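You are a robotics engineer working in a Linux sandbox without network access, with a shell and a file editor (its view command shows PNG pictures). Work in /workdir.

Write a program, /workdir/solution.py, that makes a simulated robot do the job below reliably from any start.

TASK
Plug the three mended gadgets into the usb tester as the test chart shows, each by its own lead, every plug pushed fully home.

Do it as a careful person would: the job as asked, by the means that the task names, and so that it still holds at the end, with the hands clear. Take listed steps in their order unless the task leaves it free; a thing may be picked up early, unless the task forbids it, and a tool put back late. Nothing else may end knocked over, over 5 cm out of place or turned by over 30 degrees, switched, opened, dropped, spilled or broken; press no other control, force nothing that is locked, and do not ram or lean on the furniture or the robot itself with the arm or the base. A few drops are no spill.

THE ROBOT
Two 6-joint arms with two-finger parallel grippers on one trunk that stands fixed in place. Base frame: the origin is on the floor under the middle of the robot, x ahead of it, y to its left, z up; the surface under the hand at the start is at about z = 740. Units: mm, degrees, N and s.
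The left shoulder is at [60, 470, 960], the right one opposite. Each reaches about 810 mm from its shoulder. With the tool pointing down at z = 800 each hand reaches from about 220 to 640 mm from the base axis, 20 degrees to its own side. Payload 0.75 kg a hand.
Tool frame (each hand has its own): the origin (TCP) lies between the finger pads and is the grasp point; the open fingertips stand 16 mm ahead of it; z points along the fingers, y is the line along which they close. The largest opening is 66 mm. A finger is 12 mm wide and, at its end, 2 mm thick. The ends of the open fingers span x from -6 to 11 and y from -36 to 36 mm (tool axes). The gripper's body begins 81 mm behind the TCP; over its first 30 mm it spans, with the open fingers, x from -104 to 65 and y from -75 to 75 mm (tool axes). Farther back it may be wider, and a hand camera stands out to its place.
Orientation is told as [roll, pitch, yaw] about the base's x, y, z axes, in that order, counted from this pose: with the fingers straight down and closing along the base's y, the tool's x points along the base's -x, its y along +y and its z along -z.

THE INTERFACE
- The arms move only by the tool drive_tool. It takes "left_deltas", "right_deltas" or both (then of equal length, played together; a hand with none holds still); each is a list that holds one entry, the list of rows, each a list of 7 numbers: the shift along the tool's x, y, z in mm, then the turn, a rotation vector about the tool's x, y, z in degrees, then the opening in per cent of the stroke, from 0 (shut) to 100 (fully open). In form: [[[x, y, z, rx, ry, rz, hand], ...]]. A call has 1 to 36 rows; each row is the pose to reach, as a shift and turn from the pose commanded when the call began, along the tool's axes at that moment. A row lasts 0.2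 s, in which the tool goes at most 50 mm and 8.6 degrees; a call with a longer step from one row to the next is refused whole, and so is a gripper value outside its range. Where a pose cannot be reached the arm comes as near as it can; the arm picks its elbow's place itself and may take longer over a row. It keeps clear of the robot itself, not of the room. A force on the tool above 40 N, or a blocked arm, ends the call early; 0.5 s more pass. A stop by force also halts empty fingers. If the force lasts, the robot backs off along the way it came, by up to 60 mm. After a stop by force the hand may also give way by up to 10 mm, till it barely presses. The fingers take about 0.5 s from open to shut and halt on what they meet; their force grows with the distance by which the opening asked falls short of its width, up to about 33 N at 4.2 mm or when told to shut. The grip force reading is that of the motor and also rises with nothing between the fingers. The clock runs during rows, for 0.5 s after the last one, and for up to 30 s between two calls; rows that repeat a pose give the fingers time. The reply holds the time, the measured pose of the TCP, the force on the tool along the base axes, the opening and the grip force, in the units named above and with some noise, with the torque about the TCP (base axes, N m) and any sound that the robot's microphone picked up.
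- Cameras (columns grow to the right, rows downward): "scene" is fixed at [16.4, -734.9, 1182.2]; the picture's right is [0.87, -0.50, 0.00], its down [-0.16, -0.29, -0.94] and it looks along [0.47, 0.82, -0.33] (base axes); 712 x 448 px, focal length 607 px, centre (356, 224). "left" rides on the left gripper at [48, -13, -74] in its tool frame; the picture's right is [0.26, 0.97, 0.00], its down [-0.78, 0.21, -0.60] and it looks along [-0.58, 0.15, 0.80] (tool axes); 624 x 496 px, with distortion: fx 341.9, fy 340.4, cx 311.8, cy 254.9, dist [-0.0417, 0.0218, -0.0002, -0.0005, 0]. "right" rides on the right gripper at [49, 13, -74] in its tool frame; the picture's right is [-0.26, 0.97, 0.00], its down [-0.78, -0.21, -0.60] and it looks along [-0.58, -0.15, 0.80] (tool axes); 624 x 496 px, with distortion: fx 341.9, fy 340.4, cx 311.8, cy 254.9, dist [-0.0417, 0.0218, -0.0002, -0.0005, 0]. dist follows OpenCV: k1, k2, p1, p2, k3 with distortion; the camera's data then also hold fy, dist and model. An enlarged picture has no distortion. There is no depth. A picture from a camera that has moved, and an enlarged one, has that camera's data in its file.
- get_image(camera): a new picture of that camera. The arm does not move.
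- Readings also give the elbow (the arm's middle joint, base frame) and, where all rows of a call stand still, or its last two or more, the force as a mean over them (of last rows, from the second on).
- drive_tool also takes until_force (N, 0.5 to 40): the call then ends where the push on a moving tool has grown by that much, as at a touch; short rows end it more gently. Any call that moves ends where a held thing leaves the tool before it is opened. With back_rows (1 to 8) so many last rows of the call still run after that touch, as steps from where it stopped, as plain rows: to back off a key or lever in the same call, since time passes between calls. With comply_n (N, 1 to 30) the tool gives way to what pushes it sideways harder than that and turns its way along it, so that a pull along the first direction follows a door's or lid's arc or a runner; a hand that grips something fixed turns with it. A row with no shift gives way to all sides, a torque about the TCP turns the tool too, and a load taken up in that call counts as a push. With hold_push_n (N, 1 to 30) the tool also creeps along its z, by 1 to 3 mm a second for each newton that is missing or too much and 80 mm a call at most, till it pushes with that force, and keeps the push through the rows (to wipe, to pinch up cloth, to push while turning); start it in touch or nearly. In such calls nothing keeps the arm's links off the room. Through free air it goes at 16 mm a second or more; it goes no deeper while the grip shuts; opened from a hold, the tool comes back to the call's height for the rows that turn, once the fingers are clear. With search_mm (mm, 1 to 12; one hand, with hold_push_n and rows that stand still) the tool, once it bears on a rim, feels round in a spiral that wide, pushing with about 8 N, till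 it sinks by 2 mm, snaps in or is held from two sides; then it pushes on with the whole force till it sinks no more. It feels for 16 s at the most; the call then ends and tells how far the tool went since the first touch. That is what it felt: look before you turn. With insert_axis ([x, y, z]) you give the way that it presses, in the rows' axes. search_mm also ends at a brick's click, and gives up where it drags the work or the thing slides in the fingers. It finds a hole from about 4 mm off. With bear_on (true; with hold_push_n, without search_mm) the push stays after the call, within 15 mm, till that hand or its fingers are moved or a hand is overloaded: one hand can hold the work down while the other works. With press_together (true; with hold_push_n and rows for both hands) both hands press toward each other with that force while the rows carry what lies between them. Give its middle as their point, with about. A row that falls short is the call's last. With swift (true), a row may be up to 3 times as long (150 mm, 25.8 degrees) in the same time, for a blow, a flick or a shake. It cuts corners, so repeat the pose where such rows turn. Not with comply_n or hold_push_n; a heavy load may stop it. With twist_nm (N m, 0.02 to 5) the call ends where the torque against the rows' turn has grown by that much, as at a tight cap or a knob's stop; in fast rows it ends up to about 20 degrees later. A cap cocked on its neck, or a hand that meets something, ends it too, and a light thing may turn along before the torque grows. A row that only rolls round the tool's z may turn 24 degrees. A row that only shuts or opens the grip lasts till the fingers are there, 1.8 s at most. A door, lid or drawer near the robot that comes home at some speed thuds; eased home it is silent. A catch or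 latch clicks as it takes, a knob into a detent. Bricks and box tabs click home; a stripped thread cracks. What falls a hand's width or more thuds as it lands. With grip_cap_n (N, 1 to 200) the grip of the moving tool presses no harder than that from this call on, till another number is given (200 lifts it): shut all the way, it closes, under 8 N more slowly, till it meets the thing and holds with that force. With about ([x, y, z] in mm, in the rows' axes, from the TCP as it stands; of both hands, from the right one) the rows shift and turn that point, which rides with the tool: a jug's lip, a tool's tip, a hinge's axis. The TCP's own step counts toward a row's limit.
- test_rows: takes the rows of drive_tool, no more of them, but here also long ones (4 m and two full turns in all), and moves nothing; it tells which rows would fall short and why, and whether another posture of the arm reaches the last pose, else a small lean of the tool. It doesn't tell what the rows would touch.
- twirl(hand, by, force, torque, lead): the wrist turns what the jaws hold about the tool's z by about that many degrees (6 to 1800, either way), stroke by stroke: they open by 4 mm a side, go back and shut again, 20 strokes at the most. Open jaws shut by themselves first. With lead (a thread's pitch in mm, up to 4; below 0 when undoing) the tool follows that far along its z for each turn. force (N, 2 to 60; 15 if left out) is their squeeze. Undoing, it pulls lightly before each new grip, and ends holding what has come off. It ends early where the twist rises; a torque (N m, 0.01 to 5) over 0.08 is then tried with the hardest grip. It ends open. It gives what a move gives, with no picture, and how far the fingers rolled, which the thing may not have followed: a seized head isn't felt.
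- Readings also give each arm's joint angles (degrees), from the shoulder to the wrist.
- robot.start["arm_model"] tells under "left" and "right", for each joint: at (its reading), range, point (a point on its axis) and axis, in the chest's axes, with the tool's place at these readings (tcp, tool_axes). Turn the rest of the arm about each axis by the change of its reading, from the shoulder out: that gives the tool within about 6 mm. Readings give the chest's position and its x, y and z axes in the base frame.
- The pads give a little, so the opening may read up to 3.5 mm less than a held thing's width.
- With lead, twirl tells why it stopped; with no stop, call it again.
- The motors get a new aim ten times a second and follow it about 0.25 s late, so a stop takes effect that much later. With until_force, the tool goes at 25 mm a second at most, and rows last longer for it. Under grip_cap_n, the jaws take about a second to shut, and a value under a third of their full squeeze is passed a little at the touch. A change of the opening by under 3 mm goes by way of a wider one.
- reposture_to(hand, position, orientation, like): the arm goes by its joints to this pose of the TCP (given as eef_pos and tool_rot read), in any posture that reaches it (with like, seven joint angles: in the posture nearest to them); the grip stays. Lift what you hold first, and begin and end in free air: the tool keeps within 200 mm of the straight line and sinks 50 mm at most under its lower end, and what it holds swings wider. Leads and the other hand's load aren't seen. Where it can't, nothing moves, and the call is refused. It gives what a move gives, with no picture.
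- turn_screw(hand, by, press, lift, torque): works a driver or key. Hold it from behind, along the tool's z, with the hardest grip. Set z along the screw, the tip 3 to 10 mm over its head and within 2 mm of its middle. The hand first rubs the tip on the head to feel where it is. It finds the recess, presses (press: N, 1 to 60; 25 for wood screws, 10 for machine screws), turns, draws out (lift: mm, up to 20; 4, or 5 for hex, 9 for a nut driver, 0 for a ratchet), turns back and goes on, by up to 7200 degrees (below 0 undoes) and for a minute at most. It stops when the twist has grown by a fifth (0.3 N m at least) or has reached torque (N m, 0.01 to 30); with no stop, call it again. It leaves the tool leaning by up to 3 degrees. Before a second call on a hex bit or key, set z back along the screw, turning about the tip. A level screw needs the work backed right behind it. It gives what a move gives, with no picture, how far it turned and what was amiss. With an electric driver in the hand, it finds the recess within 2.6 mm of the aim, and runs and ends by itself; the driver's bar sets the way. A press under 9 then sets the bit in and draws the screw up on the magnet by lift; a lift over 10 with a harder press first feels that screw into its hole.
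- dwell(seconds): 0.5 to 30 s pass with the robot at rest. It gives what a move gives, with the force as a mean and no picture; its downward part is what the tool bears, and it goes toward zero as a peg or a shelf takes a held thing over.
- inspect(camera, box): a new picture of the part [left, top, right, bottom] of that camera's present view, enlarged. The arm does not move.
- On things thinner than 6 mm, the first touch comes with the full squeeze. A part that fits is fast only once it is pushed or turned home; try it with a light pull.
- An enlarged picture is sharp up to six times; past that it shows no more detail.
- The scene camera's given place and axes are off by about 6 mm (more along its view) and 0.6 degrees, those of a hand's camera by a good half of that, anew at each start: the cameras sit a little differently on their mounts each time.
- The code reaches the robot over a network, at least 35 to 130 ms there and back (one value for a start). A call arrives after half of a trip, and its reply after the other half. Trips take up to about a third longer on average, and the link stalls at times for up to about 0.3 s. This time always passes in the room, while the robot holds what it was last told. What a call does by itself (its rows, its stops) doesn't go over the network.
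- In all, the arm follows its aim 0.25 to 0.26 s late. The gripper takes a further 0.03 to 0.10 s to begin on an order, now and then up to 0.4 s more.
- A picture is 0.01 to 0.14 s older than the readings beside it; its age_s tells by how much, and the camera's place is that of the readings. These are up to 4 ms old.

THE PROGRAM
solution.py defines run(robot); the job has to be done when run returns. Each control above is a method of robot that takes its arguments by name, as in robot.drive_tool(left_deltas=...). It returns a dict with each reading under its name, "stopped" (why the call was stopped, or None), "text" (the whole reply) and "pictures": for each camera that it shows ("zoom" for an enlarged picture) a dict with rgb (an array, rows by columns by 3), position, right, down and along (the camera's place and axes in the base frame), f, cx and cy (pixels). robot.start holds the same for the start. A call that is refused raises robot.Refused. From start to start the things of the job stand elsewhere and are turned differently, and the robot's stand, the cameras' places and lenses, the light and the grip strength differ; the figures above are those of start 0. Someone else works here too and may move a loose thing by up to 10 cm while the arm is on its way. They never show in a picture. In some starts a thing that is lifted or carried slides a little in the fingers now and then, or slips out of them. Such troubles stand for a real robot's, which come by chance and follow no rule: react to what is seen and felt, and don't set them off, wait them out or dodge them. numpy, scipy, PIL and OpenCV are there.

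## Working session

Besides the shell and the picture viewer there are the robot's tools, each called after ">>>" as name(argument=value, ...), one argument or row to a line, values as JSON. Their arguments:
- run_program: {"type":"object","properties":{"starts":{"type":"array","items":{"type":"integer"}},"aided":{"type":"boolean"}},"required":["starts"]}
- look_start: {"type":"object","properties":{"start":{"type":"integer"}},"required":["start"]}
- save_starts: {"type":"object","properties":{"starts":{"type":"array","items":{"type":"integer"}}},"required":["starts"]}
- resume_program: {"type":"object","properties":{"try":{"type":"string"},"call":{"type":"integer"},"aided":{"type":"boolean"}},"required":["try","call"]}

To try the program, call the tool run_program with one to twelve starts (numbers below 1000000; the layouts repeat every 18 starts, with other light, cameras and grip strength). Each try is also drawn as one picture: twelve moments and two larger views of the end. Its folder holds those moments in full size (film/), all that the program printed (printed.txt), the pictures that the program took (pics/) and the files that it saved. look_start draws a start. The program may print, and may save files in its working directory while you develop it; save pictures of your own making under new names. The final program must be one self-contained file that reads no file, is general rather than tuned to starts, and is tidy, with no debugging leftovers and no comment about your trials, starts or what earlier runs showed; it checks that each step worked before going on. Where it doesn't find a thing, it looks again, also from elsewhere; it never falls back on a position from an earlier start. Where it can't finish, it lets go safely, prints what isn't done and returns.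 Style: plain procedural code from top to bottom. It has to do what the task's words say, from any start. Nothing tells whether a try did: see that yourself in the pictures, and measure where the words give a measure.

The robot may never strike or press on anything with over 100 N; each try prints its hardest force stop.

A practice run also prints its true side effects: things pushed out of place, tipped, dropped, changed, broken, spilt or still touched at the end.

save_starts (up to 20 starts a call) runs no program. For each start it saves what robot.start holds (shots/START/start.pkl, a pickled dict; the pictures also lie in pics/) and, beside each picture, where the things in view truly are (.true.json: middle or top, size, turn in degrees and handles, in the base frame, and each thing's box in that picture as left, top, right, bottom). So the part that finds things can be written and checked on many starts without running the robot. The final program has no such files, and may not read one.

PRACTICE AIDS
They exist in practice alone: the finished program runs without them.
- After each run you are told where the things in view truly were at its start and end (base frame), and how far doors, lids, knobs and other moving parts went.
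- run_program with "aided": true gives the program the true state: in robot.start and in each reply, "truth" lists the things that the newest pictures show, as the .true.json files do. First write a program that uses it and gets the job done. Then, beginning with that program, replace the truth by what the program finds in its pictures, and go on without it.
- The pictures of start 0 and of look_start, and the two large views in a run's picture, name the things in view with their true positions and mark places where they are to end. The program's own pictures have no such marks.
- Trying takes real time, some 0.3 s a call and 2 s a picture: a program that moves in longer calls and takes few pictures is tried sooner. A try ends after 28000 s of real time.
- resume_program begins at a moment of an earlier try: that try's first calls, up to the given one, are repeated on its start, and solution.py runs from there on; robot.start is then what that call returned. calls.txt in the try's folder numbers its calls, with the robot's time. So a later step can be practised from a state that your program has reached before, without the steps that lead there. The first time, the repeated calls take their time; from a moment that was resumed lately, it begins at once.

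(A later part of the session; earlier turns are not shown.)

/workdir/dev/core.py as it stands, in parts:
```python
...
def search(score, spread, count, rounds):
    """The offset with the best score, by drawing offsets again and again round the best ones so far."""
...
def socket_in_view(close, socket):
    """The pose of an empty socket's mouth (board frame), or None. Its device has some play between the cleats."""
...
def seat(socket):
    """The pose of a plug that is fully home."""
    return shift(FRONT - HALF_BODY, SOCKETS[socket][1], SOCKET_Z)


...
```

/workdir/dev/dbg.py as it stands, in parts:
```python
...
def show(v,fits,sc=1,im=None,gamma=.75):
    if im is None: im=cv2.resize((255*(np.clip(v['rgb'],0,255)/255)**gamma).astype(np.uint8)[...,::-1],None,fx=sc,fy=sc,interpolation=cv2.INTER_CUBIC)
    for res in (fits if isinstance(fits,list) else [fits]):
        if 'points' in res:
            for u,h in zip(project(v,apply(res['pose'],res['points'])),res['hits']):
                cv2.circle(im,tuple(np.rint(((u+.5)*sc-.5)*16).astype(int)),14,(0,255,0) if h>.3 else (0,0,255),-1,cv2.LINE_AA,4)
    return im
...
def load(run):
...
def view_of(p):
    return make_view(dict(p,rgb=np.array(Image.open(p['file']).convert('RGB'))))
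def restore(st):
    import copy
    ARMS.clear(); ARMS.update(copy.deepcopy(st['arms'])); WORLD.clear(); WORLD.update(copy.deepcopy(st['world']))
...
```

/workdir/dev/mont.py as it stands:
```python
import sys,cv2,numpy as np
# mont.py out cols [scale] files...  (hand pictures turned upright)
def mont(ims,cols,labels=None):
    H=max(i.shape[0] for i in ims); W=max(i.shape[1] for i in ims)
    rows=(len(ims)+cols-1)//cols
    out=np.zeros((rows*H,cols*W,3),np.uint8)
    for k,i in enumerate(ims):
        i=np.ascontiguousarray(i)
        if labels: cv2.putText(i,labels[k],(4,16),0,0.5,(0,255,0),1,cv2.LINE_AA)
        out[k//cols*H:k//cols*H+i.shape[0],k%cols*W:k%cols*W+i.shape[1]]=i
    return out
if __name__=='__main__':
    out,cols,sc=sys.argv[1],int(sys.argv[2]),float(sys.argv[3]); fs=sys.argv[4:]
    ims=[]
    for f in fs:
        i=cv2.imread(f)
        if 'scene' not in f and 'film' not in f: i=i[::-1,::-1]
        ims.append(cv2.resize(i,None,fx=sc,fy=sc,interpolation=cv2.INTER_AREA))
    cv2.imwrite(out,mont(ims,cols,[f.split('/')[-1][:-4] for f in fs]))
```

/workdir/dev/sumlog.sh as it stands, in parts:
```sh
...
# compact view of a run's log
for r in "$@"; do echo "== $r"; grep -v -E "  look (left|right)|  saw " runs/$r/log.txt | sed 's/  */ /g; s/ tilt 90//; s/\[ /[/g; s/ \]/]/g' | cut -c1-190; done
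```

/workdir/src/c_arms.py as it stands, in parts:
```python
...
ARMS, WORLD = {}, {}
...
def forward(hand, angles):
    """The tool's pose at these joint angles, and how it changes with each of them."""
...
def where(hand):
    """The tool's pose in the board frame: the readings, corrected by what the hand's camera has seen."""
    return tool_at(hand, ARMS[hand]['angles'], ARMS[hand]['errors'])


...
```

>>> run_program(
  starts=[43,44,45,46],
  aided=true,
)

```text
start 43: the program ran to its end; ended at 475 s after 227 calls; force stops 0; side effects: none; picture: runs/014_start43/film.png
truly, at the start (base frame, mm): white lead middle [317.0, -24.0, 754.0]; white small plug middle [321.0, 171.0, 757.0], turned -1.0 degrees; white usb plug middle [313.0, -220.0, 757.0], turned 179.0 degrees; orange lead middle [366.0, -55.0, 754.0]; orange usb plug middle [371.0, 156.0, 757.0], turned -1.0 degrees; orange small plug middle [362.0, -265.0, 757.0], turned 179.0 degrees; black lead middle [416.0, -36.0, 754.0]; black usb plug middle [421.0, 160.0, 757.0], turned -1.0 degrees; black round plug middle [413.0, -233.0, 758.0], turned 179.0 degrees; pocket bug zapper middle [545.0, -154.0, 804.0], turned -91.0 degrees; blue battery pack middle [542.0, -275.0, 778.0], turned -91.0 degrees; brown work board middle [452.0, -47.0, 752.0], turned -91.0 degrees; folded blue shirt middle [391.0, -475.0, 771.0], turned -89.0 degrees; folded blue shirt middle [390.0, -483.0, 750.0], turned -91.0 degrees; usb tester middle [548.0, 13.0, 787.0], turned -91.0 degrees; wooden night light middle [546.0, 179.0, 806.0], turned -91.0 degrees
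truly, at the end (base frame, mm): white lead middle [396.0, 130.0, 769.0]; white small plug middle [498.0, 179.0, 786.0], turned -91.0 degrees; white usb plug middle [497.0, 65.0, 786.0], turned -91.0 degrees; orange lead middle [397.0, -151.0, 767.0]; orange usb plug middle [495.0, -38.0, 786.0], turned -90.0 degrees; orange small plug middle [488.0, -273.0, 786.0], turned -91.0 degrees; black lead middle [401.0, -59.0, 768.0]; black usb plug middle [496.0, 13.0, 786.0], turned -91.0 degrees; black round plug middle [492.0, -152.0, 786.0], turned -91.0 degrees; folded blue shirt middle [391.0, -475.0, 771.0], turned -89.0 degrees; folded blue shirt middle [390.0, -483.0, 750.0], turned -91.0 degrees; green football shirt middle [502.0, 367.0, 776.0]; white wash tub middle [500.0, 365.0, 775.0], turned -90.0 degrees; blue battery pack middle [544.0, -275.0, 778.0], turned -91.0 degrees; wooden night light middle [549.0, 179.0, 806.0], turned -91.0 degrees; pocket bug zapper middle [547.0, -153.0, 804.0], turned -91.0 degrees
All six plugs are home.

start 44: the program ran to its end; ended at 494 s after 239 calls; force stops 0; side effects: none; picture: runs/014_start44/film.png
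truly, at the start (base frame, mm): white lead middle [305.0, -29.0, 754.0]; white small plug middle [312.0, 166.0, 757.0], turned -2.0 degrees; white usb plug middle [299.0, -225.0, 757.0], turned 178.0 degrees; orange lead middle [354.0, -61.0, 754.0]; orange usb plug middle [362.0, 151.0, 757.0], turned -2.0 degrees; orange small plug middle [347.0, -271.0, 757.0], turned 178.0 degrees; black lead middle [404.0, -42.0, 754.0]; black usb plug middle [412.0, 154.0, 757.0], turned -2.0 degrees; black round plug middle [398.0, -239.0, 758.0], turned 178.0 degrees; pocket bug zapper middle [531.0, -162.0, 804.0], turned -92.0 degrees; wooden night light middle [538.0, 171.0, 806.0], turned -92.0 degrees; blue battery pack middle [527.0, -283.0, 778.0], turned -92.0 degrees; usb tester middle [537.0, 5.0, 787.0], turned -92.0 degrees; brown work board middle [440.0, -53.0, 752.0], turned -92.0 degrees; folded blue shirt middle [391.0, -475.0, 771.0], turned -89.0 degrees; green football shirt middle [502.0, 367.0, 776.0]
truly, at the end (base frame, mm): white lead middle [386.0, 124.0, 768.0]; white small plug middle [489.0, 172.0, 786.0], turned -92.0 degrees; white usb plug middle [486.0, 58.0, 786.0], turned -92.0 degrees; orange lead middle [384.0, -154.0, 768.0]; orange usb plug middle [483.0, -46.0, 786.0], turned -91.0 degrees; orange small plug middle [473.0, -280.0, 786.0], turned -92.0 degrees; black lead middle [386.0, -74.0, 767.0]; black usb plug middle [484.0, 6.0, 786.0], turned -92.0 degrees; black round plug middle [479.0, -160.0, 786.0], turned -92.0 degrees; folded blue shirt middle [391.0, -475.0, 771.0], turned -89.0 degrees; folded blue shirt middle [390.0, -483.0, 750.0], turned -91.0 degrees; green football shirt middle [502.0, 367.0, 776.0]; white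 wash tub middle [500.0, 365.0, 775.0], turned -90.0 degrees; blue battery pack middle [529.0, -283.0, 778.0], turned -92.0 degrees; wooden night light middle [540.0, 171.0, 806.0], turned -92.0 degrees; pocket bug zapper middle [533.0, -161.0, 804.0], turned -92.0 degrees
orange lead to battery: the right arm was stopped in row 10 (right hand): the held thing left the tool; the commanded pose is now the measured one
All six plugs are home.

start 45: the program ran to its end; ended at 475 s after 220 calls; force stops 0; side effects: none; picture: runs/014_start45/film.png
truly, at the start (base frame, mm): white lead middle [265.0, -133.0, 754.0]; white small plug middle [270.0, 62.0, 757.0], turned -1.0 degrees; white usb plug middle [261.0, -329.0, 757.0], turned 179.0 degrees; orange lead middle [314.0, -164.0, 754.0]; orange usb plug middle [319.0, 47.0, 757.0], turned -1.0 degrees; orange small plug middle [310.0, -374.0, 757.0], turned 179.0 degrees; black lead middle [364.0, -145.0, 754.0]; black usb plug middle [369.0, 51.0, 757.0], turned -1.0 degrees; black round plug middle [360.0, -342.0, 758.0], turned 179.0 degrees; wooden night light middle [495.0, 70.0, 806.0], turned -91.0 degrees; usb tester middle [496.0, -96.0, 787.0], turned -91.0 degrees; brown work board middle [400.0, -156.0, 752.0], turned -91.0 degrees; green football shirt middle [452.0, 267.0, 776.0]; blue battery pack middle [490.0, -384.0, 778.0], turned -91.0 degrees; pocket bug zapper middle [492.0, -263.0, 804.0], turned -91.0 degrees; white wash tub middle [450.0, 265.0, 775.0], turned -90.0 degrees
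truly, at the end (base frame, mm): white lead middle [345.0, 23.0, 769.0]; white small plug middle [447.0, 71.0, 786.0], turned -92.0 degrees; white usb plug middle [446.0, -42.0, 786.0], turned -92.0 degrees; orange lead middle [345.0, -259.0, 767.0]; orange usb plug middle [442.0, -146.0, 786.0], turned -92.0 degrees; orange small plug middle [436.0, -382.0, 786.0], turned -91.0 degrees; black lead middle [350.0, -167.0, 768.0]; black usb plug middle [444.0, -94.0, 786.0], turned -92.0 degrees; black round plug middle [440.0, -261.0, 786.0], turned -91.0 degrees; green football shirt middle [452.0, 267.0, 776.0]; blue battery pack middle [492.0, -384.0, 778.0], turned -91.0 degrees; pocket bug zapper middle [495.0, -263.0, 804.0], turned -91.0 degrees; folded blue shirt middle [341.0, -575.0, 771.0], turned -89.0 degrees; white wash tub middle [450.0, 265.0, 775.0], turned -90.0 degrees; folded blue shirt middle [340.0, -583.0, 750.0], turned -91.0 degrees; brown work board middle [402.0, -156.0, 752.0], turned -91.0 degrees
All six plugs are home.

start 46: the program ran to its end; ended at 474 s after 229 calls; force stops 0; side effects: none; picture: runs/014_start46/film.png
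truly, at the start (base frame, mm): white lead middle [342.0, -31.0, 754.0]; white small plug middle [343.0, 165.0, 757.0], turned 0.0 degrees; white usb plug middle [341.0, -227.0, 757.0], turned 180.0 degrees; orange lead middle [391.0, -61.0, 754.0]; orange usb plug middle [393.0, 151.0, 757.0], turned 0.0 degrees; orange small plug middle [391.0, -271.0, 757.0], turned 180.0 degrees; black lead middle [441.0, -41.0, 754.0]; black usb plug middle [443.0, 155.0, 757.0], turned 0.0 degrees; black round plug middle [441.0, -238.0, 758.0], turned 180.0 degrees; blue battery pack middle [571.0, -278.0, 778.0], turned -90.0 degrees; wooden night light middle [568.0, 176.0, 806.0], turned -90.0 degrees; brown work board middle [477.0, -51.0, 752.0], turned -90.0 degrees; usb tester middle [572.0, 10.0, 787.0], turned -90.0 degrees; pocket bug zapper middle [571.0, -157.0, 804.0], turned -90.0 degrees; folded blue shirt middle [441.0, -475.0, 771.0], turned -89.0 degrees; folded blue shirt middle [440.0, -483.0, 750.0], turned -91.0 degrees
truly, at the end (base frame, mm): white lead middle [418.0, 125.0, 768.0]; white small plug middle [519.0, 176.0, 786.0], turned -90.0 degrees; white usb plug middle [520.0, 61.0, 786.0], turned -90.0 degrees; orange lead middle [423.0, -156.0, 767.0]; orange usb plug middle [519.0, -42.0, 786.0], turned -90.0 degrees; orange small plug middle [517.0, -277.0, 786.0], turned -90.0 degrees; black lead middle [426.0, -64.0, 768.0]; black usb plug middle [520.0, 10.0, 786.0], turned -90.0 degrees; black round plug middle [519.0, -156.0, 786.0], turned -90.0 degrees; folded blue shirt middle [441.0, -475.0, 771.0], turned -89.0 degrees; folded blue shirt middle [440.0, -483.0, 750.0], turned -91.0 degrees; green football shirt middle [552.0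, 367.0, 776.0]; white wash tub middle [550.0, 365.0, 775.0], turned -90.0 degrees; blue battery pack middle [573.0, -278.0, 778.0], turned -90.0 degrees; wooden night light middle [570.0, 176.0, 806.0], turned -90.0 degrees; pocket bug zapper middle [573.0, -156.0, 804.0], turned -90.0 degrees
All six plugs are home.
```

```bash
cd /workdir; for s in 43 45 46; do echo == $s; grep "snap\|  more\|DONE" runs/014_start$s/log.txt | sed 's/^\[[0-9]*\] *//; s/  */ /g' | awk '/DONE/{print " <- "$3" "$4; next}{gsub(/[\[\]]/," "); printf "%s/%s/%s  ", $2,$5,$NF}'; done; grep -B4 -A22 "TEXT stopped" runs/014_start44/log.txt | grep -v "  look " | cut -c1-180
```

```text
== 43
64.25/7.0/18  64.96/8.1/20  65.04/9.6/21  65.21/11.7/24   <- zapper 65.9
63.96/9.4/27  64.14/10.5/28  64.28/12.7/31  64.6/14.0/33   <- port B
60.39/4.0/17  60.88/6.4/20  60.84/9.8/25   <- battery 178.5
62.6/9.3/25  63.47/10.9/28  63.53/11.7/29  63.71/14.0/32   <- port C
60.16/9.4/21  60.34/10.7/23  60.45/13.4/26   <- night light
61.06/9.4/25  62.36/8.5/23  62.66/10.3/26  62.78/12.6/29  63.06/13.1/30  63.18/15.7/33   <- port A
== 45
64.23/7.9/16  65.12/8.6/17  65.42/14.1/24   <- zapper 58.9
64./10.9/23  64.09/11.1/24  64.2/13.7/27  64.26/14.9/29  64.37/16.3/31   <- port B
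60.62/3.3/16  60.82/6.3/20  60.98/8.5/23   <- battery 189.1
63.54/9.2/20  63.64/10.8/22  63.81/13.5/25   <- port C
60.74/10.6/26  60.86/11.7/27  60.95/12.8/29  61.15/14.5/30  61.55/16.1/33   <- night light
63.68/8.7/24  63.83/11.7/28  63.95/12.3/29  64.13/14.8/33   <- port A
== 46
65.21/7.2/18  65.32/7.5/18  65.36/9.7/21  65.62/12.7/25   <- zapper 61.5
63.63/8.7/26  63.8/10.6/29  64.13/14.7/35   <- port B
61.32/3.8/17  61.47/6.7/20  61.53/7.6/20  62.06/10.8/24   <- battery 194.3
64.51/11.1/26  64.66/13.4/29  64.73/15.2/31   <- port C
59.76/5.5/19  60.16/7.9/22  60.47/9.6/24   <- night light
62.36/8.0/23  62.66/9.1/25  62.86/12.2/29   <- port A
[73]   down [ 0.61  1.28  0.65  0.24 -0.29  0.13]
[76]   held 11.9 0.29 slip [ 2.01 -1.14 -1.69 -0.1  -2.49 -0.57]
[76]   gripped [ 3.36 -1.14 -2.34 -0.1  -2.49 -0.57]
[77] TEXT stopped in row 10 (right hand): the held thing left the tool; the commanded pose is now the measured one None
[77] TROUBLE the right arm was stopped in row 10 (right hand): the held thing left the tool; the commanded pose is now the measured one
[81]   in socket battery 0.0 False
[83]   saw orange small 0.88 [ -90.97 -222.95    4.95    0.08   -0.03  -91.94] truth [ -89. -221.    5.] -92 tilt 90 [752.0, 762.0]
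[83] DIRECT orange battery right -30.0 419.42 363.22
[86]   close 0.65 [ -91.02 -222.89    4.97    0.04   -0.14  -91.94] truth [ -89. -221.    5.] -92 tilt 90 [752.0, 762.0] bias [-0.55 -0.11  0.66  0.11  0.04  0.38]
[87]   down [ 3.59  0.76  0.31  0.28 -0.36 -0.61]
[88]   down [-1.02 -0.74 -0.28 -0.21 -0.01 -0.21]
[91]   held 11.7 0.28 slip [ 1.06 -0.72 -0.91  0.18 -2.49  0.04]
[91]   gripped [ 0.24 -0.72 -0.63  0.18 -2.49  0.04]
[96]   held 11.7 0.33 slip [-1.09  0.27  0.81  0.02  1.07 -0.38]
[96]   standoff battery mouth [-0.43 -0.12  0.03] 0.99 bias [ 0.64  1.1   1.41  0.17 -0.21  0.98] tip [-15.96  -0.53  -0.8   -0.03   1.17  -1.35]
[98]   poke [ 0.43  0.84  0.25  0.22 -0.08  0.14] [-8. -3.  3.]
[100]   poke [ 0.26 -0.44  0.24 -0.04  0.28 -0.01] [-7. -3.  3.]
[100]   push [  54.83 -226.46   33.76] 0.0 False 9
```

View /workdir/runs/014_start44/film.png

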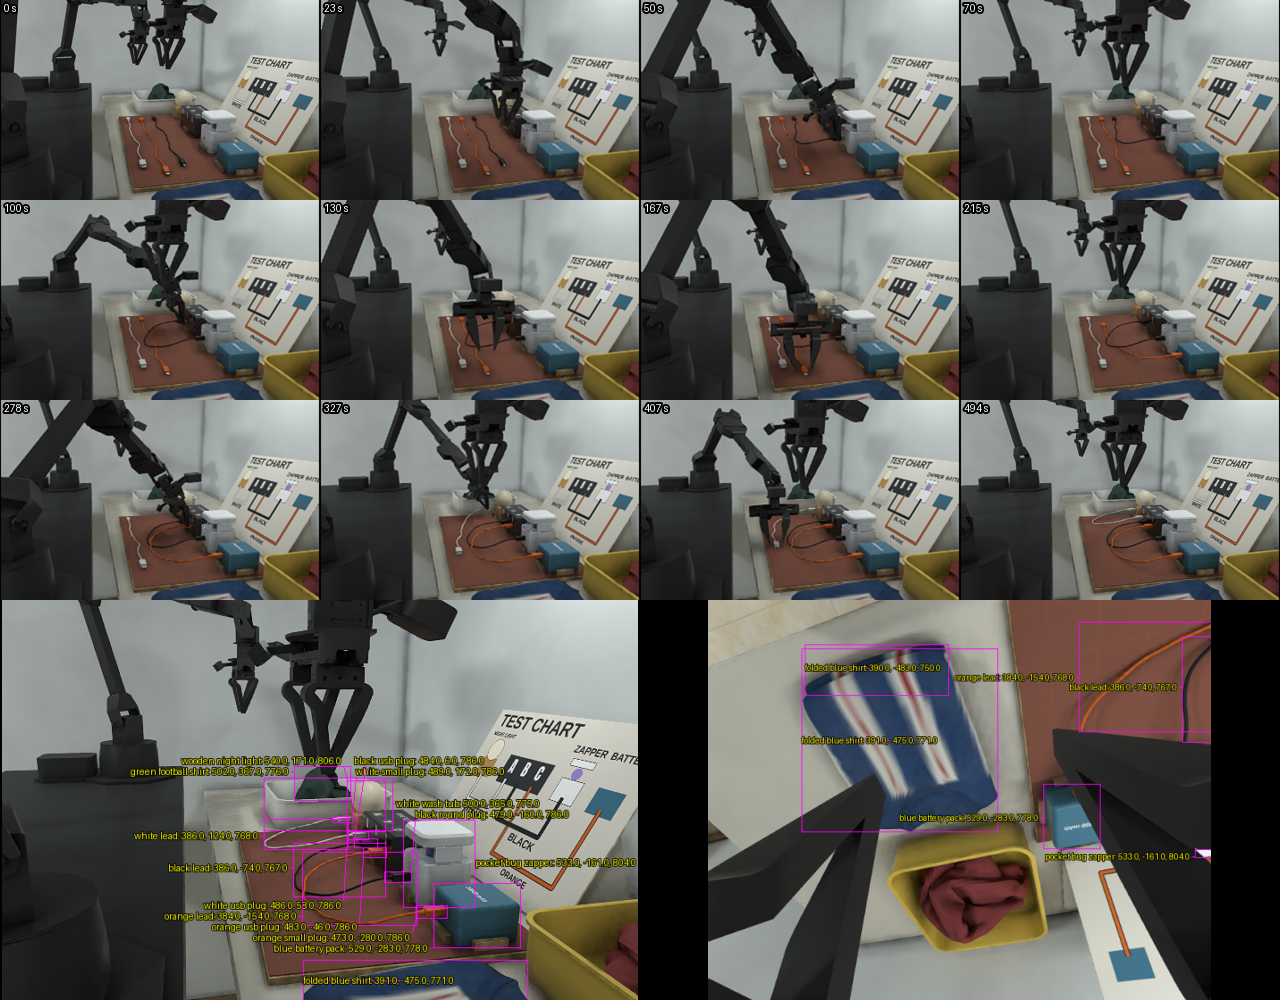

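```bash
cd /workdir && python3 - <<'EOF'
import re,glob,numpy as np
from collections import defaultdict
R=defaultdict(list); M=defaultdict(list); H=defaultdict(list); C=[]
for f in sorted(glob.glob('runs/01[0-4]*/log.txt'))+sorted(glob.glob('runs/009*/log.txt')):
    for l in open(f):
        m=re.search(r'\[(\d+)\]   standoff (.*?) mouth \[(.*?)\] (\S+)',l)
        if m: R[m[2]].append((float(m[4]),f.split('/')[1]+':'+m[1])); M[m[2]].append(np.array(m[3].split(),float))
        m=re.search(r'\[(\d+)\]   held (\S+) (\S+)',l)
        if m: H[round(float(m[2])/2)].append((float(m[3]),f.split('/')[1]+':'+m[1]))
        m=re.search(r'\[(\d+)\]   close (\S+)',l)
        if m and 'start19' not in f: C.append((float(m[2]),f.split('/')[1]+':'+m[1]))
for k,v in R.items(): print(k,len(v),sorted(v)[:4],np.abs(M[k]).max(0))
for k,v in H.items(): print('held',k*2,len(v),sorted(v)[:5])
print(sorted(C)[:8])
EOF
```

```text
zapper 30 [(0.7, '011_start13:22'), (0.72, '014_start45:21'), (0.82, '012_start16:21'), (0.92, '010_start6:24')] [0.52 0.22 0.09]
port B 42 [(0.49, '013_start41:72'), (0.86, '011_start7:80'), (0.87, '009_start0:49'), (0.87, '010_start6:51')] [0.79 1.01 0.17]
battery 31 [(0.53, '011_start9:84'), (0.83, '010_start6:94'), (0.86, '013_start40:80'), (0.89, '011_start10:84')] [0.89 0.17 0.15]
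port C 37 [(0.58, '011_start12:104'), (0.81, '013_start40:240'), (0.84, '011_start7:136'), (0.86, '012_start21:134')] [1.6  0.98 0.2 ]
night light 34 [(0.78, '013_start40:163'), (0.84, '011_start11:141'), (0.87, '012_start20:203'), (0.89, '011_start15:137')] [1.32 0.54 0.08]
port A 31 [(0.56, '011_start10:186'), (0.81, '011_start11:192'), (0.85, '009_start0:204'), (0.88, '012_start18:263')] [1.44 1.16 0.2 ]
held 10 35 [(0.24, '012_start18:17'), (0.25, '011_start10:17'), (0.26, '010_start6:18'), (0.26, '011_start10:22'), (0.26, '011_start7:19')]
held 14 131 [(0.24, '011_start11:187'), (0.25, '013_start38:120'), (0.25, '013_start41:72'), (0.27, '011_start11:51'), (0.28, '013_start38:220')]
held 12 163 [(0.22, '013_start38:17'), (0.24, '012_start17:107'), (0.25, '010_start6:89'), (0.25, '011_start9:18'), (0.25, '013_start41:17')]
held 16 111 [(0.21, '013_start42:249'), (0.25, '010_start3:309'), (0.25, '011_start10:163'), (0.26, '013_start41:66'), (0.27, '009_start14:50')]
[(0.57, '012_start16:78'), (0.58, '011_start10:73'), (0.58, '013_start38:81'), (0.59, '012_start21:89'), (0.6, '009_start5:85'), (0.6, '013_start38:13'), (0.61, '009_start0:80'), (0.61, '010_start3:183')]
```

```bash
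cd /workdir && cat > dev/x12.py <<'EOF'
from dbg import *
ims=[]
for a in sys.argv[1:]:
    run,n,sock=a.split(':'); n=int(n); st,log=load(run); name,kw,r,s=log[n-1]; hand=kw['camera']; restore(log[n][3]); arm=ARMS[hand]
    close=view_of(r['pictures']['zoom'])
    T=where(hand) if 'errors' in arm else inv(WORLD['board'])@forward(hand,arm['angles']+arm['offset'])[0]
    close['board']=inv(T@arm['mount']); P=socket_in_view(close,sock); f=close['hole']
    print(a,round(f['share'],2),round(f['count']),(inv(close['board'])@f['pose'])[:3,3]-seat(sock)[:3,3]-[14,0,0])
    ims.append(show(close,f)[::-1,::-1])
cv2.imwrite('v/a.png',mont(ims,3))
EOF
python3 dev/x12.py "013_start41:72:port B" 011_start9:84:battery "011_start12:104:port C" "011_start10:186:port A" 011_start13:22:zapper "014_start45:21:zapper"
```

```text
013_start41:72:port B 0.49 41 [ 0.15 -0.41  0.01]
011_start9:84:battery 0.53 29 [-0.45 -0.12 -0.05]
011_start12:104:port C 0.58 46 [ 0.69 -0.67  0.21]
011_start10:186:port A 0.56 44 [ 0.09 -0.84  0.  ]
011_start13:22:zapper 0.7 24 [-0.35 -0.2  -0.02]
014_start45:21:zapper 0.72 27 [-0.35 -0.21 -0.03]
```

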